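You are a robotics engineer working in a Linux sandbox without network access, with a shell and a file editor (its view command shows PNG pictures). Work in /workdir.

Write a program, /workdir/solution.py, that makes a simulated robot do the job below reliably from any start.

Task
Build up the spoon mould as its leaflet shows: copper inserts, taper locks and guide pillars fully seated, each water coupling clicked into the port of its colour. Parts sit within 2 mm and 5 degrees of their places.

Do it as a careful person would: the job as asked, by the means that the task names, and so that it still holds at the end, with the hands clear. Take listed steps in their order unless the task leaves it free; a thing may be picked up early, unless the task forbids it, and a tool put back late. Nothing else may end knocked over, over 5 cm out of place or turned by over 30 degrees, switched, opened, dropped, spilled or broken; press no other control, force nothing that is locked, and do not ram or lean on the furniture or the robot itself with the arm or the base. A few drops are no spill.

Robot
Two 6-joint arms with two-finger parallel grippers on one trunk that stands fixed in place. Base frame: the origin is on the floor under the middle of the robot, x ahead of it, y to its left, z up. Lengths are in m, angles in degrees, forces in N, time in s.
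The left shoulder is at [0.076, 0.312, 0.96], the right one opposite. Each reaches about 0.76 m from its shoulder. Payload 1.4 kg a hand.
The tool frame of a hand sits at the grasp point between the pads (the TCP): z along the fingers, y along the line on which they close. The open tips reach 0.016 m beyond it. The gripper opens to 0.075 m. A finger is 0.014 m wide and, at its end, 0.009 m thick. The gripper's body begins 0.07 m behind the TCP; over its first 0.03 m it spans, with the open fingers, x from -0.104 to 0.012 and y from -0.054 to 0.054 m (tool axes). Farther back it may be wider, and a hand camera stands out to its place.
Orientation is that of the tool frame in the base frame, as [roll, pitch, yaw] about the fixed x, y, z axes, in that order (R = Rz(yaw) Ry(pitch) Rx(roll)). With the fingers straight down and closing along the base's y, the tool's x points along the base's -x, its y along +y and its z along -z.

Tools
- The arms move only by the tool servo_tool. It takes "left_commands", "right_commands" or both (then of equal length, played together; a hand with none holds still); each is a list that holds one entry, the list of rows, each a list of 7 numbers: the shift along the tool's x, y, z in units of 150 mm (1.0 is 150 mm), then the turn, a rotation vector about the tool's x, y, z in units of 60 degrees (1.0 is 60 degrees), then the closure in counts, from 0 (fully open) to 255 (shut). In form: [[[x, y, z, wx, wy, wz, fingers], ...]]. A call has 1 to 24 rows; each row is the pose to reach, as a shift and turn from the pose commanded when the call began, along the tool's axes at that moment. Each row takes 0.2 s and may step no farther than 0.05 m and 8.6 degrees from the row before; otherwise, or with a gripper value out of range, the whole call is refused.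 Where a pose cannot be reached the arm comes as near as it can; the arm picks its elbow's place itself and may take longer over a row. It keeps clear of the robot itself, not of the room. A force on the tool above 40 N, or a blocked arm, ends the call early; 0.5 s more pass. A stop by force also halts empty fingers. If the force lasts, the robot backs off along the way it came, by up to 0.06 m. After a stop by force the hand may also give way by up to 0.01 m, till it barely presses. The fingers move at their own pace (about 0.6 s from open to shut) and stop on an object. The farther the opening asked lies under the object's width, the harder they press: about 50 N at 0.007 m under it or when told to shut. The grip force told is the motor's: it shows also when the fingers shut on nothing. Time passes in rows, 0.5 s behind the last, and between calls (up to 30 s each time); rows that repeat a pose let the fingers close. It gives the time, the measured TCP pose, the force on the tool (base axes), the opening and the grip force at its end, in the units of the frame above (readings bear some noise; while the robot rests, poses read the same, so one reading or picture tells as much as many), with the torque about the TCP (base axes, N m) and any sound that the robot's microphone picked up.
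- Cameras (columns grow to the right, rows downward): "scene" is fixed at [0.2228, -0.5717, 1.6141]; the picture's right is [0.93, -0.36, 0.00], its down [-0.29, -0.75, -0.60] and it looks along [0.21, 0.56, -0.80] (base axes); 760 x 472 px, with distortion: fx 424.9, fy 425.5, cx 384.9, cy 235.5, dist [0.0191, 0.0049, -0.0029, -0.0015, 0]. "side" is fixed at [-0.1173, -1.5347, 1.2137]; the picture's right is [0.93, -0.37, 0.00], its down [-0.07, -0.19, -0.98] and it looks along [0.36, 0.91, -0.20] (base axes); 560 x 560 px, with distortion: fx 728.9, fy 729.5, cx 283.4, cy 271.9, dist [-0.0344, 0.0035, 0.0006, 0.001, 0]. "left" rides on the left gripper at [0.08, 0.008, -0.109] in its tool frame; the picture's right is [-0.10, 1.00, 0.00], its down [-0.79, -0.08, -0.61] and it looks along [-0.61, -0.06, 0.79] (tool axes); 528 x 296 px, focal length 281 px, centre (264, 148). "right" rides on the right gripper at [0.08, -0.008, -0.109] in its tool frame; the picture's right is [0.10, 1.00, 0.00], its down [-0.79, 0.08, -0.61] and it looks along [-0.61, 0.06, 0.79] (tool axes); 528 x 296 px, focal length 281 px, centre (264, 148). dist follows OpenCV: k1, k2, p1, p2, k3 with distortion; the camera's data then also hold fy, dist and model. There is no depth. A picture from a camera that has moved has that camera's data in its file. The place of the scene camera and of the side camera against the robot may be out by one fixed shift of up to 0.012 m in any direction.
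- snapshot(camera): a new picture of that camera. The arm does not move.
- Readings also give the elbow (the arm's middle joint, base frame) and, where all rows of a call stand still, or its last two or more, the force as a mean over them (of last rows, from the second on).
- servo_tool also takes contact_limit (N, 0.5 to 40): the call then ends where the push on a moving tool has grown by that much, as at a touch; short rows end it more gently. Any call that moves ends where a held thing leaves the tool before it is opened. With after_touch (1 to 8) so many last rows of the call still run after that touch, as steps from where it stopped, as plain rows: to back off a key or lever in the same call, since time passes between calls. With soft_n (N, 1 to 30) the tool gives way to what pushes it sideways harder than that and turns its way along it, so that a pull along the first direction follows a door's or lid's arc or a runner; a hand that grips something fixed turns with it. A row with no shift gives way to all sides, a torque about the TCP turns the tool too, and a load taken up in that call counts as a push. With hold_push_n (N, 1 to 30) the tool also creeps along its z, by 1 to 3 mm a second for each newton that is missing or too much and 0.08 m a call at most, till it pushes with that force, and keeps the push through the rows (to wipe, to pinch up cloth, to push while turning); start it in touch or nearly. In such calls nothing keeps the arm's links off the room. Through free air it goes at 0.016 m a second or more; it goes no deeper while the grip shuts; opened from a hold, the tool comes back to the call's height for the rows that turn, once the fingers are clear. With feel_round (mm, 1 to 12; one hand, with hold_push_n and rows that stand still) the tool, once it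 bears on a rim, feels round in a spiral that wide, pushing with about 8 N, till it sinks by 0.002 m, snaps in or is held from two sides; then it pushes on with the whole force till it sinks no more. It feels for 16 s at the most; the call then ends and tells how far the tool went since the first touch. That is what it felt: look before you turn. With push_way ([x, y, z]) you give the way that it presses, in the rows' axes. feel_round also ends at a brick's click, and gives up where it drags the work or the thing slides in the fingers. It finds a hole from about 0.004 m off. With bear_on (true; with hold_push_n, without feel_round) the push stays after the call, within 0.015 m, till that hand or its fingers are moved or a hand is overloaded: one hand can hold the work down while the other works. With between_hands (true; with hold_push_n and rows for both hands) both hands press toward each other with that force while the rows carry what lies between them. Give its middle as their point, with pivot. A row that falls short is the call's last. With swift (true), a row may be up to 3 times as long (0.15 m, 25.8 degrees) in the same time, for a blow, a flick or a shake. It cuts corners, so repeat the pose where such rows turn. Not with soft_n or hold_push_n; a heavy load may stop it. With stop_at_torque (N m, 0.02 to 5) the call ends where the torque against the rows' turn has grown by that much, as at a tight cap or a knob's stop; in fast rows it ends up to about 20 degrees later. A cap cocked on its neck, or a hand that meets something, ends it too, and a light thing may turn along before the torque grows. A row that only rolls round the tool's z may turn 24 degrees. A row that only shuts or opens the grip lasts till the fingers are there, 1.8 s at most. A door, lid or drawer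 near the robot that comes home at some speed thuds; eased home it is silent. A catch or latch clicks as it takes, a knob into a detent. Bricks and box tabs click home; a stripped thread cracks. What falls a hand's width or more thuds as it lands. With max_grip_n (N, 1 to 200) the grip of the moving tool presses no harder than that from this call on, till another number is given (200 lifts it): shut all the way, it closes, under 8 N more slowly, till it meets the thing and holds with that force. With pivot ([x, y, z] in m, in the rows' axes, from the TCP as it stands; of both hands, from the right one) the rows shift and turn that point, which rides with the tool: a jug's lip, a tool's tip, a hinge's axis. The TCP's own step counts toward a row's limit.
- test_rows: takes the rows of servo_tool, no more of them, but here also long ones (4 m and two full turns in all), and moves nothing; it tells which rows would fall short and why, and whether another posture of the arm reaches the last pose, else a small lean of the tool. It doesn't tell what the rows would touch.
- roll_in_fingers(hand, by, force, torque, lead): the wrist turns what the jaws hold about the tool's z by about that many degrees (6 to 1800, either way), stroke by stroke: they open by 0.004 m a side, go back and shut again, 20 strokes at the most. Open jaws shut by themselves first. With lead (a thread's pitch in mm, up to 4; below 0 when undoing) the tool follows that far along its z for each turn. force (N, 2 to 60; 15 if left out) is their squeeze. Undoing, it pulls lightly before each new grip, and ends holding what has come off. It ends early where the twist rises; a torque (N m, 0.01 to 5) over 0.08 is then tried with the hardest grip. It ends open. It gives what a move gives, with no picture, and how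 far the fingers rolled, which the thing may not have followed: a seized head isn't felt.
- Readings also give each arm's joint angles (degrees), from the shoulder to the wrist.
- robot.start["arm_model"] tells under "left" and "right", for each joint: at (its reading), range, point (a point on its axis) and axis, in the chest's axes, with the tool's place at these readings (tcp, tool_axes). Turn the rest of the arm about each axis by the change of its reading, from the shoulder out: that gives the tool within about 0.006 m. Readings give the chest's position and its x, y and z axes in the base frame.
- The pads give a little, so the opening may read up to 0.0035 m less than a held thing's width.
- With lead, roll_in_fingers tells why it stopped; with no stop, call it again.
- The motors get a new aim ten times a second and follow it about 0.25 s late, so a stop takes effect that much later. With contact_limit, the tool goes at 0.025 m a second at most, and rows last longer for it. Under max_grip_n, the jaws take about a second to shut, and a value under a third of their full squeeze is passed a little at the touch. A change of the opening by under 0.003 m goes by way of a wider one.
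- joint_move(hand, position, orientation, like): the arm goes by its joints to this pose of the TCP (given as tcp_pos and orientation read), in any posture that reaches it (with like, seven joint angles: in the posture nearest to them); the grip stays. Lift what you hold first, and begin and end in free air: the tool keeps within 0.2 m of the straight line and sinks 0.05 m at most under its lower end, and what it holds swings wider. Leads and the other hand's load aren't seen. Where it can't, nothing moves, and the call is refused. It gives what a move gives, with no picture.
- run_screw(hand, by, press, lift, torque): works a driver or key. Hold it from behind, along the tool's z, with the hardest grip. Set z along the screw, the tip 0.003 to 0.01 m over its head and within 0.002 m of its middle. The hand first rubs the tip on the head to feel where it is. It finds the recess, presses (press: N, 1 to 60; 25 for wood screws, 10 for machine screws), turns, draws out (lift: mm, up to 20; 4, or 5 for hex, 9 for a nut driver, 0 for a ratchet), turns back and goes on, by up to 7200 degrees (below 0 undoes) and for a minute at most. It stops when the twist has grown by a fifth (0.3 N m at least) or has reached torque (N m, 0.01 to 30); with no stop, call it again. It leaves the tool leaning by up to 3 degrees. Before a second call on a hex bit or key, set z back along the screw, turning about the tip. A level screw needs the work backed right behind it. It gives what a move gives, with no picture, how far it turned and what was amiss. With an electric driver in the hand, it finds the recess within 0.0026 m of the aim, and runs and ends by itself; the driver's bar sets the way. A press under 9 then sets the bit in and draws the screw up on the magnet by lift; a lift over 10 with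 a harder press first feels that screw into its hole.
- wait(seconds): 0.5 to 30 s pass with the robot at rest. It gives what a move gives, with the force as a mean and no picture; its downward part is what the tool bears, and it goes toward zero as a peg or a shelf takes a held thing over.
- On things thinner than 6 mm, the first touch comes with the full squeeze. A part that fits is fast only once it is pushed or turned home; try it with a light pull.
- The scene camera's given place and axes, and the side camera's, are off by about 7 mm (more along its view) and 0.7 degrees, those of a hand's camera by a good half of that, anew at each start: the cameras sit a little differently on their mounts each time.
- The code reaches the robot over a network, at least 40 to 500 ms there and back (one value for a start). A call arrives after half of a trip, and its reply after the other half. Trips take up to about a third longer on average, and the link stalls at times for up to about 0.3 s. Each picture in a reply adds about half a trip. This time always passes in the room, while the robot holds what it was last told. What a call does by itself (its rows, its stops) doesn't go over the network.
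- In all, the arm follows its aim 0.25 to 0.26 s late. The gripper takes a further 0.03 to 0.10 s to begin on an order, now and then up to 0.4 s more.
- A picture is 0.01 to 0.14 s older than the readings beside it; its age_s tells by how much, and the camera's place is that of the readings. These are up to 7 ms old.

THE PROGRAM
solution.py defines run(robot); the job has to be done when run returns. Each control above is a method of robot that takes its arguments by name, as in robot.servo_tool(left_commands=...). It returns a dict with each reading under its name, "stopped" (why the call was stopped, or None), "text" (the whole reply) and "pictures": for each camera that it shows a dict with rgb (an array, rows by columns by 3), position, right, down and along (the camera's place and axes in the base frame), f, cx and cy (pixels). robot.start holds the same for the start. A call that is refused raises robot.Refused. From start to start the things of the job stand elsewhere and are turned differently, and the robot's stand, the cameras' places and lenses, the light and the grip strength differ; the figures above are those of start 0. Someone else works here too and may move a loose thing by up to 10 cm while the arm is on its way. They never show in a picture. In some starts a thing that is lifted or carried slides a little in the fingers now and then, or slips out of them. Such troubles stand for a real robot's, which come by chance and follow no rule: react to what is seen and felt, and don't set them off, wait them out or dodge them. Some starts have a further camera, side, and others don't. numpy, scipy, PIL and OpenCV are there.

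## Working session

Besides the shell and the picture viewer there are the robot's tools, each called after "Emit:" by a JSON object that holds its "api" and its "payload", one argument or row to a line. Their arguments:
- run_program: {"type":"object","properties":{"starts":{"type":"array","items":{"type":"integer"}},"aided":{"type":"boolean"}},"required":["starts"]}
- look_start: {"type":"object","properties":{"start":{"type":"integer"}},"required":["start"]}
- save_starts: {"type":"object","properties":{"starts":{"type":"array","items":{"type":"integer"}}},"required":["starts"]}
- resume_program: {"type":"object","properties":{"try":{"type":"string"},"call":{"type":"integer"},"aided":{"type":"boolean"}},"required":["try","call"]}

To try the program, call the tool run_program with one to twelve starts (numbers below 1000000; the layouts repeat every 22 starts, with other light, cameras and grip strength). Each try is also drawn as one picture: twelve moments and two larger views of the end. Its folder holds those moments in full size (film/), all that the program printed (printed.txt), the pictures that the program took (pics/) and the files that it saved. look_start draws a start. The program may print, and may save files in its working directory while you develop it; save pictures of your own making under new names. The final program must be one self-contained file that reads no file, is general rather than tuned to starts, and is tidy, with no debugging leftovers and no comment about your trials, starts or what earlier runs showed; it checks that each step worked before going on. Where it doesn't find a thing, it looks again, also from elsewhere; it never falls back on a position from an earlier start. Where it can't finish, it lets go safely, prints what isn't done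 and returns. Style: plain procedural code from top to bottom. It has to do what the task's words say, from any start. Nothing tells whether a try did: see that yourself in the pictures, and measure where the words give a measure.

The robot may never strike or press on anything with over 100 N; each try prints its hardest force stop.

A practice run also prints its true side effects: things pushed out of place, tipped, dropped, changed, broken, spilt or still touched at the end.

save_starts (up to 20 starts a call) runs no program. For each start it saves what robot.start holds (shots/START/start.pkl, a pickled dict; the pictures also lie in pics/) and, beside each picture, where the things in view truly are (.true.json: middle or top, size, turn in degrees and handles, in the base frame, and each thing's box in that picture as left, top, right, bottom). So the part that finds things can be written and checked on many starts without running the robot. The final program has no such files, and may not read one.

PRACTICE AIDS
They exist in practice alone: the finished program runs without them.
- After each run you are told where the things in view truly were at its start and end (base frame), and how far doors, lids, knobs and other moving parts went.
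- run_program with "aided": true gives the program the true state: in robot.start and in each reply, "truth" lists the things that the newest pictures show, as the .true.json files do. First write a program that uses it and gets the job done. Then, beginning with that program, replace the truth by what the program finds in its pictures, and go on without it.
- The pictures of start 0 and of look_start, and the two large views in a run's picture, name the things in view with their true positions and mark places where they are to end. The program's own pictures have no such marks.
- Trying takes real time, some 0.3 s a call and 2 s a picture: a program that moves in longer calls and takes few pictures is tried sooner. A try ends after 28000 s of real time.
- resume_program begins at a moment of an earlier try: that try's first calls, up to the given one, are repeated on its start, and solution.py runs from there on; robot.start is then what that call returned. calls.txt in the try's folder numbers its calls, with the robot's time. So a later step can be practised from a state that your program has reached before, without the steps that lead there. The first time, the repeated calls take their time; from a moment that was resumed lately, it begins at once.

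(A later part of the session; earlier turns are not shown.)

View /workdir/v/a.png

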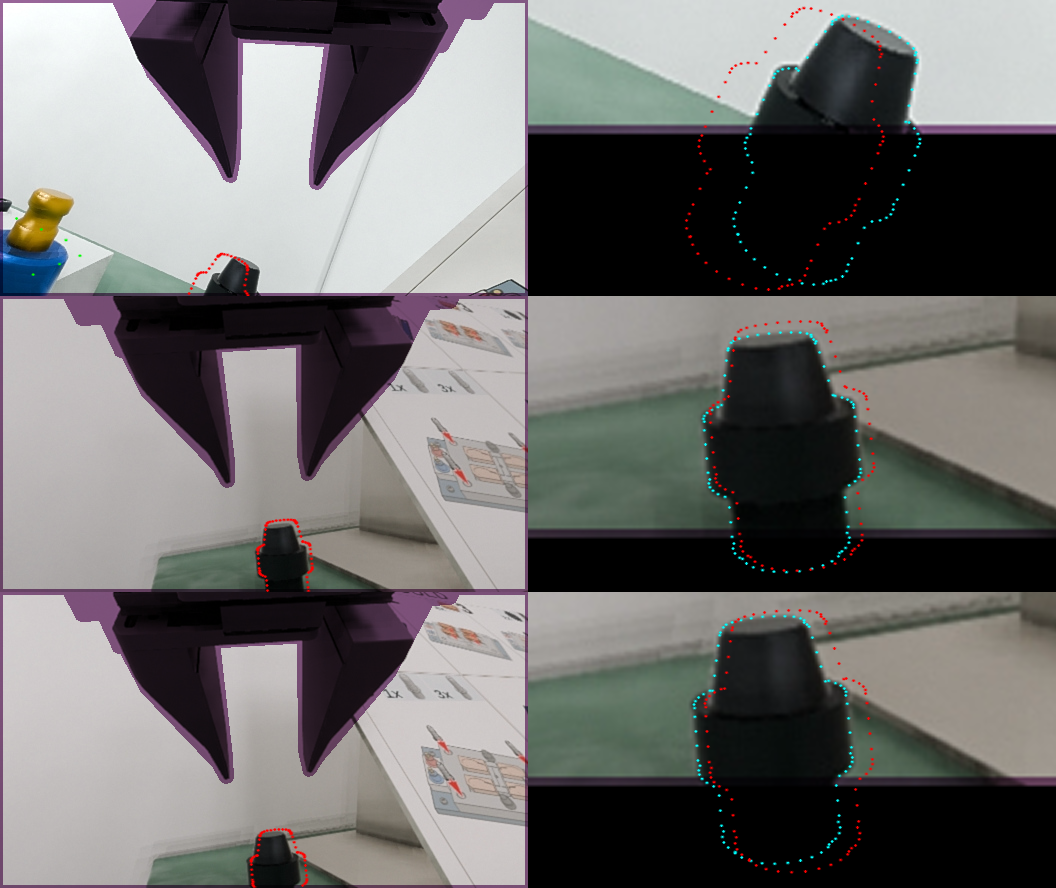

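```bash
cd /workdir && ls && wc -l src/*.py && cat src/1_core.py src/2_move.py
```

```text
__pycache__
bak
base.py
chk.py
core.py
cr.py
dev.py
e100.py
e101.py
e102.py
ld.py
lg.sh
lst.py
mk.sh
mo.py
moulds.pkl
old
partfits.pkl
pics
runs
shots
solution.py
src
start0
sub.py
t10.py
t11.py
t12.py
t13.py
t14.py
t15.py
t20.py
t21.py
t22.py
t23.py
t24.py
t25.py
t26.py
t27.py
t28.py
t29.py
t30.py
t31.py
t32.py
t33.py
t4.py
t40.py
t41.py
t42.py
t43.py
t44.py
t45.py
t46.py
t47.py
t48.py
t5.py
t50.py
t51.py
t52.py
t53.py
t54.py
t55.py
t56.py
t57.py
t58.py
t59.py
t6.py
t60.py
t61.py
t62.py
t63.py
t64.py
t65.py
t7.py
t8.py
t9.py
v
   196 src/1_core.py
   174 src/2_move.py
   201 src/3_see.py
   150 src/4_mould.py
    80 src/5_parts.py
   192 src/6_room.py
   196 src/7_find.py
   241 src/8_plan.py
   203 src/9_look.py
   464 src/9_work.py
    63 src/9_zdev.py
  2160 total
"""Build up the spoon mould: inserts, taper locks, water couplings, guide pillars.

All planning is done in the mould's own frame: origin in the middle of the plate's top face,
x towards the leaflet, y towards the water ports, z up. Lengths are in metres unless a name
or comment says mm; joint angles are in degrees.
"""
import math
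from types import SimpleNamespace as Record

import cv2
import numpy as np
from scipy.ndimage import map_coordinates
from scipy.optimize import least_squares
from scipy.spatial.transform import Rotation

MM = 0.001
PLATE_HEIGHT = 0.78
TABLE = -0.040
UP = np.array([0.0, 0.0, 1.0])

# What is known during one run: the robot, its arms, the parts and the places.
S = Record()


# ---------------------------------------------------------------- geometry

def turn(vector):
    return cv2.Rodrigues(np.asarray(vector, float))[0]


def turn_vector(R):
    return Rotation.from_matrix(R[:3, :3]).as_rotvec()


def rot_x(degrees):
    return turn([math.radians(degrees), 0, 0])


def rot_y(degrees):
    return turn([0, math.radians(degrees), 0])


def rot_z(degrees):
    return turn([0, 0, math.radians(degrees)])


def frame(R=None, p=(0, 0, 0)):
    M = np.eye(4)
    if R is not None:
        M[:3, :3] = R
    M[:3, 3] = p
    return M


def inverse(M):
    return frame(M[:3, :3].T, -M[:3, :3].T @ M[:3, 3])


def apply(M, points):
    return np.asarray(points) @ M[:3, :3].T + M[:3, 3]


def apply_each(poses, points):
    return points @ poses[:, :3, :3].transpose(0, 2, 1) + poses[:, None, :3, 3]


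def shifted(M, by):
    moved = M.copy()
    moved[..., :3, 3] += by
    return moved


def twist(x):
    return frame(turn(x[:3]), x[3:6])


def untwist(M):
    return np.r_[turn_vector(M), M[:3, 3]]


def length(v):
    return np.linalg.norm(v, axis=-1)


def bearing(v):
    return math.degrees(math.atan2(v[1], v[0]))


def lean(M):
    """Angle between a thing's own z axis and the vertical."""
    return math.degrees(math.acos(np.clip(M[2, 2], -1, 1)))


def hand_axes(heading, tilt):
    """Fingers closing level, leaning from straight down towards the heading by tilt."""
    return rot_z(heading) @ rot_y(-tilt) @ np.diag([-1.0, 1.0, -1.0])


# ---------------------------------------------------------------- arm model

UPPER_ARM, FOREARM, FOREARM_BEND = 0.264, math.hypot(0.245, 0.06), math.atan2(0.06, 0.245)
WRIST_TO_TCP = np.array([0.044, 0.0, 0.1663])
JOINT_LOW = np.array([-140, -80, 22, -83, 10, -113])
JOINT_HIGH = np.array([165, 110, 165, 83, 170, 113])
CAMERA_MOUNT = frame(Rotation.from_matrix([[-0.0977, -0.7871, -0.6091], [0.9952, -0.0773, -0.0598],
                                           [0.0, -0.6120, 0.7909]]).as_matrix(), [0.0803, 0.0077, -0.1089])


def links(side, q):
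    """Elbow, wrist and tool pose in the base frame for six joint angles."""
    R = rot_z(-side * q[0])
    shoulder = np.array([0.06, 0.3 * side, 0.96]) + R @ [0.02, 0, 0]
    R = R @ rot_y(q[1])
    elbow = shoulder + R @ [0, 0, UPPER_ARM]
    R = R @ rot_y(q[2] - 90)
    wrist = elbow + R @ [0.245, 0, 0.06]
    R = R @ rot_y(q[3])
    flange = wrist + R @ [0.074, 0, 0]
    R = R @ rot_z(side * (q[4] - 90)) @ rot_x(-side * q[5]) @ rot_y(90)
    return elbow, wrist, frame(R, flange + R @ WRIST_TO_TCP)


def forward(side, q):
    return links(side, q)[2]


def backward(side, M):
    """Joint angles for one or many tool poses in the base frame; NaN where a pose is out of reach."""
    x, y, z = np.moveaxis(M[..., :3, 3] - M[..., :3, :3] @ WRIST_TO_TCP - [0.06, 0.3 * side, 0.96], -1, 0)
    swing = np.arctan2(y, x)
    c, s, up = np.cos(swing)[..., None], np.sin(swing)[..., None], M[..., 2, :3]
    ahead, aside = c * M[..., 0, :3] + s * M[..., 1, :3], c * M[..., 1, :3] - s * M[..., 0, :3]
    pitch, yaw = np.arctan2(-up[..., 2], ahead[..., 2]), np.arcsin(np.clip(aside[..., 2], -1, 1))
    out, rise = np.hypot(x, y) - 0.02 - 0.074 * np.cos(pitch), z + 0.074 * np.sin(pitch)
    cosine = (out ** 2 + rise ** 2 - UPPER_ARM ** 2 - FOREARM ** 2) / (2 * UPPER_ARM * FOREARM)
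    bend = np.arccos(np.where(np.abs(cosine) <= 1, cosine, np.nan))
    q2 = np.arctan2(out, rise) - np.arctan2(FOREARM * np.sin(bend), UPPER_ARM + FOREARM * cosine)
    q3 = bend + FOREARM_BEND
    along = np.cos(pitch) * ahead[..., 0] - np.sin(pitch) * up[..., 0]
    across = np.sin(pitch) * ahead[..., 0] + np.cos(pitch) * up[..., 0]
    roll = np.arctan2(np.cos(yaw) * aside[..., 0] - np.sin(yaw) * along, -across)
    return np.degrees(np.stack([-side * swing, q2, q3, pitch - q2 - q3 + math.pi / 2, math.pi / 2 + side * yaw, -side * roll], -1))


def droop(q):
    """How far the joints give under the arm's own weight without the readings showing it."""
    upper, fore, hand = np.moveaxis(np.sin(np.radians(np.cumsum(q[..., 1:4], -1))), -1, 0)
    none = np.zeros_like(upper)
    return np.stack([none, 0.56 * upper - 0.55 * fore + 0.12 * hand, 0.88 * fore + 0.1 * hand, 0.31 * hand, none, none], -1)


def unfixed_pose(arm, q):
    return arm.base @ forward(arm.side, q + arm.offset + droop(q + arm.offset)) @ arm.wrist


def tool_pose(arm, q=None):
    """Where the tool truly is, in the mould's frame, at the given or the last read joint angles."""
    return arm.fix @ unfixed_pose(arm, arm.q if q is None else q)


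def true_joints(arm, M):
    """Joint readings that put the tool truly at one or many poses, and how far they are from their limits."""
    q = backward(arm.side, inverse(arm.fix @ arm.base) @ M @ inverse(arm.wrist))
    q = q - droop(q) - arm.offset
    return q, np.nan_to_num(np.minimum(q - JOINT_LOW, JOINT_HIGH - q), nan=-1.0)


def joints_for(arm, M):
    """Joint readings that put the tool truly at M, or None."""
    q, spare = true_joints(arm, M)
    return q if spare.min() > 0 else None


def point_rates(arm, q, point):
    """How a point of the tool moves per degree of each joint (3 by 6)."""
    here = apply(tool_pose(arm, q), point)
    return np.array([apply(tool_pose(arm, q + 0.01 * step), point) - here for step in np.eye(6)]).T / 0.01


def shoulder_of(arm):
    return apply(arm.base, [0.06, 0.3 * arm.side, 0.96])


def other_arm(arm):
    return S.arms[arm is S.arms[0]]


def new_arm(name, side):
    mirror = np.diag([1.0, side, 1.0, 1.0])
    mount = mirror @ CAMERA_MOUNT @ np.diag([side, 1.0, 1.0, 1.0])
    return Record(name=name, side=side, mount=mount, base=None, offset=np.zeros(6), wrist=np.eye(4), fix=np.eye(4),
                  calibration=np.zeros(18), sights=[], reading=np.zeros(6), slack=np.zeros(6), q=None, aim=None,
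                  closure=0, width=0.075, table=None, held=None,
                  drag={1: np.array([0.35, 1.6, 1.1, 1.0, 1.1, 1.0]), -1: np.array([0.35, 1.9, 1.1, 1.0, 1.1, 1.0])})


# ---------------------------------------------------------------- moving an arm

# The joints are springs with dry friction: an aim has to lie beyond the wanted angle by the
# joint's drag, and by the give under whatever load the hand bears.
STIFFNESS = np.array([80.0, 80.0, 80.0, 10.0, 10.0, 10.0])
PLAY = np.array([0.13, 0.11, 0.10, 0.08, 0.12, 0.0])
# How far the hand yields to each newton without the readings showing it.
SAG = 0.0005
# How far each joint draws back before it comes in again from one side.
BACK_OFF = np.array([0.6, 1.2, 0.8, 1.0, 1.0, 1.0])
# With the elbow straighter than this the arm is hard to steer, and friction reads as a large force.
EASY_ELBOW = 42


def read(reply):
    for arm in S.arms:
        R = Rotation.from_euler('xyz', reply[arm.name + '_orientation'], degrees=True).as_matrix()
        q = backward(arm.side, frame(R, reply[arm.name + '_tcp_pos']))
        q = q if q[2] > 35 else np.delete(reply[arm.name + '_joint angles'], 2)
        arm.slack = np.clip(arm.slack + q - arm.reading, -PLAY, PLAY)
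        arm.reading, arm.q, arm.width = q, q - arm.slack, reply[arm.name + '_gripper_width']
    return reply


def check_move(arm, reply, aim):
    """Take in the reply to a move. Raises if it was cut short, which leaves the arm's aim unknown."""
    read(reply)
    S.heard += ' '.join(line for line in reply['text'].splitlines() if line.startswith('heard'))
    S.log.append(('drive', arm.name, aim, arm.reading, reply[arm.name + '_ft_force'], reply['time_s'], reply['stopped'])); said(reply) #DEV
    arm.aim = None if reply['stopped'] or 'out of reach' in reply['text'] else aim
    if arm.aim is None:
        raise RuntimeError(f'the {arm.name} arm was stopped: ' + (reply['stopped'] or 'out of reach'))
    if arm.held is not None and not holding(arm):
        raise RuntimeError(f'the part has left the {arm.name} hand')


def joint_move(arm, q):
    """Go to joint angles by the robot's own joint move, which also puts the aim at a known place."""
    M = forward(arm.side, q)
    angles = Rotation.from_matrix(M[:3, :3]).as_euler('xyz', degrees=True)
    reply = S.robot.joint_move(hand=arm.name, position=M[:3, 3].tolist(), orientation=angles.tolist(),
                               like=np.insert(q, 2, 0).tolist())
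    check_move(arm, reply, q)


def drive(arm, aims):
    """Play a list of joint aims, a row each or more where the step is long."""
    steps, last = [], arm.aim
    for aim in aims:
        for count in range(1, 200):
            part = [last + (aim - last) * i / count for i in range(count + 1)]
            poses = [forward(arm.side, q) for q in part]
            moves = np.array([untwist(inverse(a) @ b) for a, b in zip(poses, poses[1:])])
            if length(moves[:, 3:]).max() < 0.048 and length(moves[:, :3]).max() < math.radians(8.3):
                break
        steps += part[1:]
        last = aim
    for first in range(0, len(steps), 24):
        batch = steps[first:first + 24]
        back = inverse(forward(arm.side, arm.aim))
        moves = [untwist(back @ forward(arm.side, q)) for q in batch]
        rows = [(m[3:] / 0.15).tolist() + (m[:3] / math.radians(60)).tolist() + [arm.closure] for m in moves]
        check_move(arm, S.robot.servo_tool(**{arm.name + '_commands': [rows]}), batch[-1])


def holding(arm):
    return arm.held is not None and arm.width > 0.55 * arm.held.width


def give(arm, q, push=0.0, point=(0, 0, 0)):
    """Extra joint aim that carries the held part and pushes a point of the tool down by push newtons."""
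    torque = -push * point_rates(arm, q, point)[2] if push else np.zeros(6)
    if arm.held is not None:
        torque = torque + arm.held.shape.weight * point_rates(arm, q, arm.held.in_hand[:3, 3])[2]
    return np.degrees(np.degrees(torque) / STIFFNESS)


def most_push(arm, q, point):
    """The hardest push down that keeps the aim so near to the tool that the robot does not take it for blocked."""
    return 10 * 0.12 / length(point_rates(arm, q, (0, 0, 0)) @ (give(arm, q, 10, point) - give(arm, q)))


def drag(arm, way):
    return (arm.drag[1] * (1 + way) - arm.drag[-1] * (1 - way)) / 2


def follow(arm, path, learning=0.3):
    """Move through joint angles, leading each joint by its drag, and learn the drag from where it ends."""
    aims, last, way, run = [], arm.q, np.zeros(6), np.zeros(6)
    for q in path:
        step = q - last
        moves = np.abs(step) > 0.12
        run = np.where(moves & (np.sign(step) != way), 0, run) + np.abs(step) * moves
        way = np.where(moves, np.sign(step), way)
        last = np.where(moves, q, last)
        aims.append(last + drag(arm, way) + give(arm, q))
    drive(arm, aims + aims[-1:])
    arm.slack = np.where(run > 0.5, way * PLAY, arm.slack)
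    arm.q = arm.reading - arm.slack
    short = (last - arm.q) * way
    S.log.append(('follow', arm.name, last, aims[-1], arm.q, way, run, arm.held and arm.held.shape.weight)) #DEV
    for sign in (1, -1):
        learn = (way == sign) & (run > 1.0) & (np.abs(short) < 1.5)
        arm.drag[sign] = np.clip(arm.drag[sign] + learning * short * learn, 0.1, 3.0)


def joint_line(start, end, step=7.0):
    count = max(1, math.ceil(np.abs(end - start).max() / step))
    return [start + (end - start) * i / count for i in range(1, count + 1)]


def reach_near(arm, M):
    """Joint angles for a pose, with the hand leaning a little otherwise if that is what it takes; or None."""
    for extra in (0, 1, 2, 4, 7, 10, 14, 19, 25, -5, -10, -20):
        q = joints_for(arm, M @ frame(rot_y(-extra)))
        if q is not None:
            return q
    return None


def reach(arm, M):
    q = reach_near(arm, M)
    if q is None:
        raise RuntimeError(f'a pose is out of the {arm.name} arm\'s reach')
    return q


def straight(arm, start, end, step=0.012):
    """Joint angles along a straight way between two tool poses."""
    move = untwist(inverse(start) @ end)
    count = max(1, math.ceil(max(length(move[3:]) / step, length(move[:3]) / 0.08)))
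    return [reach(arm, start @ twist(move * i / count)) for i in range(1, count + 1)]


def closure_for(width):
    return int(np.clip(round(255 * (1 - width / 0.075)), 0, 255))


def set_grip(arm, width):
    arm.closure = closure_for(width)
    drive(arm, [arm.aim])


def creep_down(arm, point, height):
    """Let the shoulder lower a point of the tool to a height that it has stopped just short of."""
    for _ in range(3):
        high = apply(tool_pose(arm), point)[2] - height
        if 0.0012 < high < 0.015:
            drive(arm, [arm.aim - [0, min(high, 0.006) / point_rates(arm, arm.q, point)[2, 1], 0, 0, 0, 0]] * 2)


def settle(arm, point, target):
    """Aim a point of the tool with the two light wrist joints, so that the shoulder alone lowers it onto the target.

    Returns the joint angles at the target. Each try backs off and comes in from the same side.
    """
    bias, tries = np.zeros(6), np.zeros(6)
    side = np.r_[0, 0, 0, np.sign(point_rates(arm, arm.q, point)[2, 3:5]), 0]
    for tolerance in np.r_[np.linspace(0.6, 1.3, 10) * MM, math.inf]:
        q = arm.q.copy()
        for _ in range(2):
            rates = point_rates(arm, q, point)
            q[[1, 3, 4]] += np.linalg.solve(rates[:, [1, 3, 4]], target - apply(tool_pose(arm, q), point))
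        miss = rates * np.where(side != 0, q - arm.q, 0)
        S.log.append(('settle', arm.name, length(miss.sum(1)) / MM)); S.settles.append(round(float(length(miss.sum(1)) / MM), 1)) #DEV
        if length(miss.sum(1)) < tolerance:
            return q
        moves = length(miss.T) > tolerance / 2
        above = np.where(moves, q, arm.q)
        follow(arm, [above + moves * (bias + share * side) for share in (1.0, 1.3, 0.6, 0)], learning=0)
        tries += moves
        bias += moves * (above - arm.q) / (tries + 0.3)
```

```bash
cd /workdir && cat src/9_work.py
```

```text
# ---------------------------------------------------------------- taking and seating a part

def see_held(arm, views):
    """Fits of the held part: as it sat in the fingers, and as it sits if it has slid."""
    part, hand = arm.held, tool_pose(arm)
    axes, pose = hand @ frame(p=GRIP_POINT), hand @ part.in_hand
    outline = open_outline(part.shape, pose, [block(np.eye(4), *box) for box in (PLATE, MANIFOLD)])
    moves = move_grid(axes, 0, 0, 0, span(0.002, 0.002), 0, span(0.002, 0.002))
    steady = search(views, outline, pose, moves, axes, [0.4, 0.4 * len(views) ** 2, 0.4, 0.0015, 0.001, 0.0015], 2)
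    moves = move_grid(axes, 0, span(36, 4), 0, span(0.018, 0.002), 0, span(0.018, 0.002))
    slid = search(views, outline, pose, moves, axes, [1, 3, 1, 0.003, 0.001, 0.003], 3)
    note('   held', *[x for f in (steady, slid) for x in (round(f.share, 2), f.count, untwist(inverse(axes) @ f.pose @ inverse(pose) @ axes) * np.repeat([57.3, 1000], 3))]); mark(views, part, steady.pose) #DEV
    steady.slid, slid.slid = False, True
    return slid if slid.share > steady.share + 0.15 and slid.count > 0.6 * steady.count else steady


def see_loose(part, views):
    """Correct a resting part's pose by new views of it. False if it is not there."""
    axes, outline = frame(p=apply(part.pose, heart(part.kind))), open_outline(part.shape, part.pose, scenery(part))
    tip, turns = 2 if part.fallen else 0.1, span(8, 4) if part.kind == 'insert' or part.fallen else 0
    spread = [tip, tip, 2, 0.0015, 0.0015, 0.0007 if views[0].placed else 0.0015]
    steady = fit(views, outline, part.pose, axes, spread, (6, 4, 3, 2, 2))
    moved = search(views, outline, part.pose, move_grid(axes, 0, 0, turns, span(0.006, 0.002), span(0.006, 0.002), 0), axes, spread, 3)
    found = moved if moved.share > max(0.7, steady.share + 0.15) and moved.count > 30 else steady
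    shown = colours_at(views, apply(found.pose, part.shape.points * [0.7, 0.7, 1]), scenery(part))
    colour = (shown == COLOURS[part.kind][0]).sum() / max((shown != UNSEEN).sum(), 1)
    note('   loose', round(steady.share, 2), round(moved.share, 2), found.count, round(colour, 2), (found.pose - part.pose)[:3, 3] / MM, [bool(v.placed) for v in views]); mark(views, part, found.pose) #DEV
    plain = COLOURS[part.kind][0] == STEEL or not colours_at(views, apply(found.pose, heart(part.kind))[None], scenery(part)).any()
    there = found.share > 0.55 and found.count > 15 and (colour > 0.1 or plain and found.share > 0.65 - 0.1 * (part.kind not in COUPLINGS))
    part.pose = found.pose if there else part.pose
    return there


def see_in_place(part, place, views):
    """How far a part stands above its seat, or None if it is not seen in its place."""
    depth, seat = SEAT_DEPTH[part.kind], seat_pose(place)
    whole = open_outline(part.shape, seat, scenery(part))
    moves = move_grid(seat, 0, 0, 0, 0, 0, np.arange(-0.001, depth + 0.003, 0.001))
    tip = 1.5 if part.kind == 'insert' else 0.3
    found = search(views, lambda eye: whole(eye)[whole(eye)[:, 2] > depth / MM - 0.1], seat, moves, seat, [tip, tip, 0.3, 0.0003, 0.0003, 0.003], 3)
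    rise = (apply(found.pose, part.shape.points) - apply(seat, part.shape.points))[:, 2].mean()
    note('   in place', round(found.share, 2), found.count, 'rise', round(rise / MM, 1), 'lean', round(lean(found.pose), 1), (found.pose - seat)[:2, 3] / MM, [bool(v.placed) for v in views]); mark(views, part, found.pose) #DEV
    if found.share < 0.6 or found.count < 15 or length((found.pose - seat)[:2, 3]) > 0.003:
        return None
    part.pose, part.fallen = found.pose, False
    return rise


def grip_pose(move):
    return skewed(move.part.pose @ move.hold, move.skew)


def opening_for(move):
    """How wide the fingers come to a part: with as much room to it as to what stands beside it."""
    hand, things, least = grip_pose(move), scenery(move.part), move.width + length(move.skew) / 4000
    widths = np.minimum(least + np.arange(0.020, 0.005, -0.002), 0.075)
    return max(widths, key=lambda width: min((width - least) / 2, clearance(apply(hand, fingers_at(width)), things, floor=-1)))


def standoff(arm, hand, part):
    """A pose of the open hand straight above its grip, clear of the part and of its neighbours."""
    points, things = hand_points(0.075 * (1 - arm.closure / 255)), scenery(part)
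    least = max(0.035, apply(part.pose, part.shape.points)[:, 2].max() - apply(hand, fingers_at(0))[:, 2].min() + 0.012)
    for height in least + np.arange(4) * 0.01:
        above = shifted(hand, UP * height)
        if clearance(apply(above, points), things) > 0.01 or joints_for(arm, shifted(above, UP * 0.01)) is None:
            break
    return above


def close_in(arm, hand, above):
    """Line the open fingers up over a part, and sink them round it with every joint going on the way it came."""
    start, path = reach(arm, above), straight(arm, above, hand)
    sinking = np.sign(np.where(np.abs(path[-1] - start) > 0.2, path[-1] - start, start - arm.q) + 1e-9)
    way, bias = np.r_[sinking[0], 1, sinking[2:]], np.zeros(6)
    back, rates = BACK_OFF + np.abs(path[0] - start) * 0.8, point_rates(arm, start, GRIP_POINT)
    for tolerance in np.linspace(1.2, 3, 5) * MM:
        follow(arm, [start + bias - way * back * share for share in (0.7, 1, 0.6, 0.3, 0)], learning=0)
        miss = rates @ (arm.q - start)
        note('   lined', miss / MM, arm.q - start, way) #DEV
        if length(miss * [1, 1, 0.7]) < tolerance:
            break
        bias -= 0.8 * np.linalg.pinv(rates) @ miss
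    lead = arm.aim - start + drag(arm, sinking) - drag(arm, way)
    drive(arm, [q + lead for q in path + path[-1:]])
    note('   sunk', (apply(tool_pose(arm), GRIP_POINT) - apply(hand, GRIP_POINT)) / MM, arm.q - path[-1]) #DEV
    creep_down(arm, GRIP_POINT, apply(hand, GRIP_POINT)[2])
    miss = apply(tool_pose(arm), GRIP_POINT) - apply(hand, GRIP_POINT)
    note('   at grip', miss / MM) #DEV
    if length(miss) > 0.005:
        raise RuntimeError('the fingers did not get to the part')


def take(move):
    """Grip a part. False if it is not where it was."""
    arm, part, planned = move.arm, move.part, move.part.pose
    arm.closure = closure_for(opening_for(move))
    travel(arm, standoff(arm, grip_pose(move), part))
    if not see_loose(part, [placed_view(arm, part)]) and not part.confirmed:
        lose(part)
        return False
    if length(apply(part.pose, heart(part.kind)) - apply(planned, heart(part.kind))) > 0.004:
        return False
    hand, pads = grip_pose(move), frame(p=GRIP_POINT)
    part.takes, part.confirmed = part.takes + 1, False
    S.failures.append(hand)
    close_in(arm, hand, standoff(arm, hand, part))
    error = untwist(inverse(pads) @ inverse(tool_pose(arm)) @ hand @ pads)
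    set_grip(arm, 0)
    note('   shut', arm.width) #DEV
    if not 0.6 * move.width < arm.width < move.width + 0.003 + length(move.skew) / 4000:
        raise RuntimeError('the fingers did not close on the part')
    S.failures.pop()
    part.in_hand = pads @ twist(error * [0, 1, 0, 1, 0, 1]) @ inverse(pads) @ inverse(move.hold)
    arm.held, part.width = part, arm.width
    return True


def rise(arm, height):
    follow(arm, upright_path(arm, arm.q, height) or [arm.q])


def hover(arm, hand, point, height):
    """Bring a point of the hand this far above where it is to go, last by the shoulder alone."""
    q = reach(arm, hand)
    lift = np.array([0, 1, 0, 0, 0, 0]) / point_rates(arm, q, point)[2, 1]
    high = tool_pose(arm, q + lift * (height + 0.03))
    travel(arm, high)
    q = reach(arm, high)
    follow(arm, [q - lift * drop for drop in (0.012, 0.022, 0.03)])


def lower(arm, point, target):
    """Aim a point of the hand with the wrist, and let the shoulder lower it onto the target."""
    drop, start = settle(arm, point, target)[1] - arm.q[1], arm.q.copy()
    follow(arm, [start + [0, x, 0, 0, 0, 0] for x in (0.3 * drop, 0.6 * drop, drop, drop + 0.4, drop + 0.8)], learning=0)


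def push(arm, hand, point, forces):
    """Go straight to a pose and push a point of the hand down with one force after another, stirring a little.

    Yields how far the point is still above where it should be.
    """
    path = straight(arm, tool_pose(arm), hand, 0.005)
    follow(arm, path, learning=0)
    base = arm.aim
    for force in forces:
        force = min(force, most_push(arm, path[-1], point))
        aim = base + give(arm, path[-1], force, point) - give(arm, path[-1])
        stir = [aim + [0, 0, 0, a, b, 0] for a, b in ((0, 2), (2, 0), (0, -2), (-2, 0), (0, 0), (0, 0))]
        drive(arm, [(arm.aim + aim) / 2] + stir)
        short = apply(tool_pose(arm), point) - apply(hand, point)
        note(f'   push {force}', short / MM, S.log[-1][4]) #DEV
        yield short[2] + 0.0004 * force


def relax(arm):
    drive(arm, [(arm.aim + arm.q) / 2, arm.q])


def let_go(arm):
    """Open the fingers, draw back and return a view of the part."""
    part = arm.held
    relax(arm)
    arm.held, part.in_hand = None, None
    set_grip(arm, min(0.075, part.width + 0.011))
    follow(arm, straight(arm, tool_pose(arm), standoff(arm, tool_pose(arm), part)))
    return placed_view(arm, part)


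def helper_view(arm, target):
    """A view of the held part from the side, by the other hand's camera."""
    helper, hand = other_arm(arm), tool_pose(arm)
    helper.closure = 0
    M = viewpoint(helper, target, 0.32, 30, heading=bearing(hand[:3, 2] - hand[:3, 0]) + arm.side * 75)
    if M is None:
        return []
    travel(helper, M)
    view = placed_view(helper)
    park(helper)
    return [view] if view.placed else []


def bring(move, helped):
    """Carry the part over its goal and see how it sits in the fingers. False if that calls for a new plan."""
    arm, part, planned = move.arm, move.part, move.part.in_hand
    hover(arm, move.goal @ inverse(planned), planned[:3, 3], 0.02 if part.kind == 'insert' else 0.015)
    views = [placed_view(arm)]
    note('   hover', (part.pose - move.goal)[:3, 3] / MM, bool(views[0].placed), untwist(inverse(tool_pose(arm)) @ inverse(arm.fix) @ tool_pose(arm)) * np.repeat([57.3, 1000], 3)) #DEV
    found = see_held(arm, views)
    if helped or found.slid or found.share < 0.55:
        found = see_held(arm, views + helper_view(arm, move.goal[:3, 3] + UP * 0.02))
    part.doubts = part.doubts + 1 if found.share < 0.45 else 0
    if part.doubts:
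        return part.doubts > 1
    part.pose, part.in_hand = found.pose, inverse(tool_pose(arm)) @ found.pose
    change = untwist(inverse(planned) @ part.in_hand)
    return length(change[:2]) < math.radians(3.5) and length(change[3:]) < 0.006


def set_down(move):
    """Put the held part on the table and let go."""
    arm, part = move.arm, move.part
    follow(arm, straight(arm, tool_pose(arm), shifted(move.goal, -UP * 0.003) @ inverse(part.in_hand), 0.005), learning=0)
    note('   down', (tool_pose(arm) @ part.in_hand - move.goal)[:3, 3] / MM, lean(tool_pose(arm) @ part.in_hand), lean(move.goal)) #DEV
    creep_down(arm, part.in_hand[:3, 3], move.goal[2, 3])
    note('   down', (tool_pose(arm) @ part.in_hand - move.goal)[:3, 3] / MM) #DEV
    move.goal[:2, 3] = (tool_pose(arm) @ part.in_hand)[:2, 3]
    part.pose, part.fallen = move.goal, lean(move.goal) > 20
    part.takes -= 1
    if not see_loose(part, [let_go(arm)]):
        lose(part)


def free_depth(move):
    """How deep the hand can take the part into its place before it meets something."""
    part, things = move.part, scenery(move.part)
    for depth in np.arange(SEAT_DEPTH[part.kind], move.depth, -0.001):
        hand = shifted(move.goal, -UP * depth) @ inverse(part.in_hand)
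        if clearance(apply(hand, fingers_at(part.width + 0.011)), things) > 0.001 and clearance(apply(hand, BODY_POINTS * MM), things) > 0.005:
            return depth
    return move.depth


def seat(move):
    """Put the held part into its place and let go. False if it missed the opening and is still in the fingers."""
    arm, part, place = move.arm, move.part, move.place
    foot, depth = part.in_hand[:3, 3], free_depth(move)
    aside = [(0, 0), (0, 0), (2, 0), (-2, 0), (0, 2), (0, -2)][place.misses % 6]
    S.settles = [] #DEV
    lower(arm, foot, (place.mouth + [*aside, 0]) * MM)
    note('   settle', S.settles, 'down', apply(tool_pose(arm), foot) / MM - place.mouth, 'lean', round(lean(tool_pose(arm) @ part.in_hand), 1), 'depth', round(depth / MM)) #DEV
    first = min(depth, 0.008)
    S.heard = ''
    entered = any(short < max(first - 0.0035, 0.0015) for short in push(arm, shifted(move.goal, -UP * first) @ inverse(part.in_hand), foot, (2, 5, 9)))
    if not entered:
        place.misses += 1
        rise(arm, 0.03)
        return False
    if depth > first + 0.001:
        coupling = part.kind in COUPLINGS
        forces = (8, 13, 19, 26) if coupling else (3, 7)
        for short in push(arm, shifted(move.goal, -UP * depth) @ inverse(part.in_hand), foot, forces):
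            if 'snap' in S.heard if coupling else short < 0.0015:
                break
    relax(arm)
    if depth > 0.004 and 'snap' not in S.heard:
        view = placed_view(arm)
        found = see_held(arm, [view])
        note('   inside', found.pose[:3, 3] / MM - place.mouth, bool(view.placed)) #DEV
        if view.placed and found.share > 0.55 and found.pose[2, 3] > move.goal[2, 3] - 0.001:
            place.misses += 1
            rise(arm, 0.03)
            return False
    part.pose = shifted(move.goal, -UP * depth)
    check_seat(part, place, let_go(arm))
    return True


def check_seat(part, place, view):
    """See whether a part is home, and press it home if it is not."""
    coupling = part.kind in COUPLINGS
    for force in (10, 18, 28, 0):
        views = [view] if view and view.placed else []
        level = views and abs(bearing([length((view.pose - part.pose)[:2, 3]), view.pose[2, 3] - 0.02])) < 38
        height = see_in_place(part, place, views) if level else None
        for swing in (-20, 30):
            if height is None or height > 0.0012:
                views += look_at(place.mouth * MM + UP * 0.01, 0.2, 28, [swing], part)
                height = see_in_place(part, place, views) if views else None
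        if height is None:
            lose(part)
            return
        silent = coupling and 'snap' not in S.heard
        if silent and force == 10:
            check_ends(part)
        if part.fallen:
            return
        if height < 0.0015 and not (silent and force):
            part.seated, place.part = True, part
            return
        view = press(part, force) if force else None


def press(part, force):
    """Press on a part's top with the shut fingertips. Returns a view of it afterwards, or None if it is out of reach."""
    top, field = apply(part.pose, UP * part.shape.height), distance_field(bodies(part), S.field)
    tip = np.array([0.005, 0.0, 0.016])
    tilts, headings = (x.ravel() for x in np.meshgrid(range(0, 66, 5), range(0, 360, 15)))
    hands = np.array([frame(hand_axes(heading, tilt), top) @ frame(p=-tip) for tilt, heading in zip(tilts, headings)])
    costs = np.array([strain(arm, shifted(hands, -UP * 0.004), 0, field) + np.abs(tilts - 15) / 20 for arm in S.arms])
    if costs.min() == math.inf:
        return None
    arm, hand = S.arms[costs.min(1).argmin()], hands[costs.min(0).argmin()]
    arm.closure = 255
    hover(arm, hand, tip, 0.015)
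    placed_view(arm, part)
    lower(arm, tip, top)
    list(push(arm, shifted(hand, -UP * 0.004), tip, (force / 2, force)))
    relax(arm)
    rise(arm, 0.02)
    arm.closure = closure_for(0.05)
    follow(arm, straight(arm, tool_pose(arm), standoff(arm, hand, part)))
    return placed_view(arm, part)


def recover():
    """After a stop or a slip: bring the aims back to the arms, open empty hands and lift them clear."""
    for arm in S.arms:
        if arm.aim is None:
            read(S.robot.wait(seconds=1))
        if arm.held is not None and not holding(arm):
            arm.held.pose = tool_pose(arm) @ arm.held.in_hand
            lose(arm.held)
            arm.held = None
        if arm.aim is None:
            joint_move(arm, np.clip(arm.reading, JOINT_LOW, JOINT_HIGH))
        if arm.held is None and tool_pose(arm)[2, 3] < 0.1:
            set_grip(arm, min(0.075, arm.width + 0.012))
        if tool_pose(arm)[2, 3] < 0.1:
            rise(arm, 0.04)


def carry_out(move):
    arm, part = move.arm, move.part
    note('MOVE', part.kind, part.pose[:2, 3] / MM, '->', move.goal[:2, 3] / MM, arm.name, round(move.cost, 1), move.note) #DEV
    if (arm.held or take(move)) and bring(move, move.place is not None and move.place.misses > 0):
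        seat(move) if move.place else set_down(move)


def held_parts():
    return [arm.held for arm in S.arms if arm.held]


def attempt(step, *arguments):
    """Do a step, after getting clear if the last one went wrong. Returns what it returns, or None if it goes wrong."""
    try:
        if S.trouble:
            recover()
        S.trouble = False
        return step(*arguments)
    except (RuntimeError, S.robot.Refused) as trouble:
        print('Trying again:', trouble)
        S.trouble = True
        return None


def recover_parts(place):
    """Find the parts that are lost; one that was last at the mouth of the place may have gone in."""
    for part in lost_parts():
        if part.kind == place.kind and part.last_spot is not None and length((part.last_spot - place.mouth * MM)[:2]) < 0.02:
            part.pose = mouth_pose(place)
            check_seat(part, place, None)
    if any(not part.searches or part.kind == place.kind for part in lost_parts()):
        search_table([])


def work_on(place):
    """One step towards filling a place. True if it is filled or nothing is left to try."""
    if any(part.doubts == 1 for part in held_parts()):
        empty_hands()
    if not held_parts():
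        recover_parts(place)
    move = None if place.part else choose_move(place)
    if move is not None:
        carry_out(move)
    return move is None or place.part is not None


def put_aside(part):
    """One step towards setting a part down on the free table. False if there is no way."""
    move = best_move(part, None, field_without(part), 2 if part.in_hand is not None else stops_for(part))
    if move.cost < math.inf:
        carry_out(move)
    return move.cost < math.inf


def empty_hands():
    """One step towards setting a held part down. True once the hands are empty."""
    for part in held_parts():
        put_aside(part)
    return not held_parts()


def free_up(part):
    """One step towards getting a part out before the others shut it in. True if that needs no more."""
    if part.pose is None and not part.searches and not held_parts():
        search_table([])
    return part.pose is None or not (part.in_hand is not None or shut_in(part)) or not put_aside(part)


def repeat(step, times, *arguments):
    return any(attempt(step, *arguments) for _ in range(times))


def fill(place):
    repeat(work_on, 16, place)
    repeat(empty_hands, 4)


def inspect():
    """Look the mould over from both sides, and see to any part that is not home."""
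    views = [view for y in (0.07, -0.07) for view in look_at(np.array([0, y, 0.01]), 0.26, 30, (-25, 25))]
    for place in [place for place in S.places if place.part]:
        part = place.part
        height = see_in_place(part, place, views)
        if height is None or height > 0.0015:
            part.seated, place.part, S.heard = False, None, 'snap'
            check_seat(part, place, None)
    return True


def clear_hands():
    for arm in S.arms:
        park(arm)
    return True


def begin(robot):
    S.robot, S.places, S.arms = robot, new_places(), [new_arm('left', 1), new_arm('right', -1)]
    S.parts = [Record(kind=place.kind, shape=SHAPES[place.kind], pose=None, in_hand=None, width=0.0, fallen=False, seated=False,
                      takes=0, doubts=0, searches=0, confirmed=False, last_spot=None) for place in S.places]
    S.heard, S.trouble, S.failures, S.caution = '', False, [], 0.045
    S.leaflet = frame(rot_y(LEAFLET_LEAN), (0.125, -0.04, TABLE))
    S.log, S.views, S.settles, S.clock = [], [], [], 0 #DEV
    read(robot.start)


def get_ready():
    mould = locate_mould()
    if mould is None:
        return False
    S.base = inverse(frame(rot_z(bearing(mould[:3, 0])), [*mould[:2, 3], PLATE_HEIGHT]))
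    for arm in S.arms:
        calibrate(arm)
        joint_move(arm, rest_joints(arm))
    views = survey(S.arms[0]) + survey(S.arms[1])
    S.leaflet = find_leaflet(views)
    S.field = distance_field(fixtures())
    note('leaflet', S.log[-1][1:], 'mould', mould[:3, 3], [len(a.sights) for a in S.arms]) #DEV
    surveyed() #DEV
    attempt(search_table, views)
    S.caution = 0.03
    return True


def run(robot):
    begin(robot)
    if not get_ready():
        print('Not done: the mould was not found.')
        return
    for part in S.parts:
        repeat(free_up, 5, part)
        repeat(empty_hands, 4)
    for _ in range(2):
        for place in S.places:
            if place.part is None:
                fill(place)
        repeat(inspect, 2)
        if all(place.part for place in S.places):
            break
    repeat(clear_hands, 3)
    empty = [place.kind for place in S.places if place.part is None]
    print('Not done: ' + ', '.join(empty) if empty else 'The mould is built up.')
```

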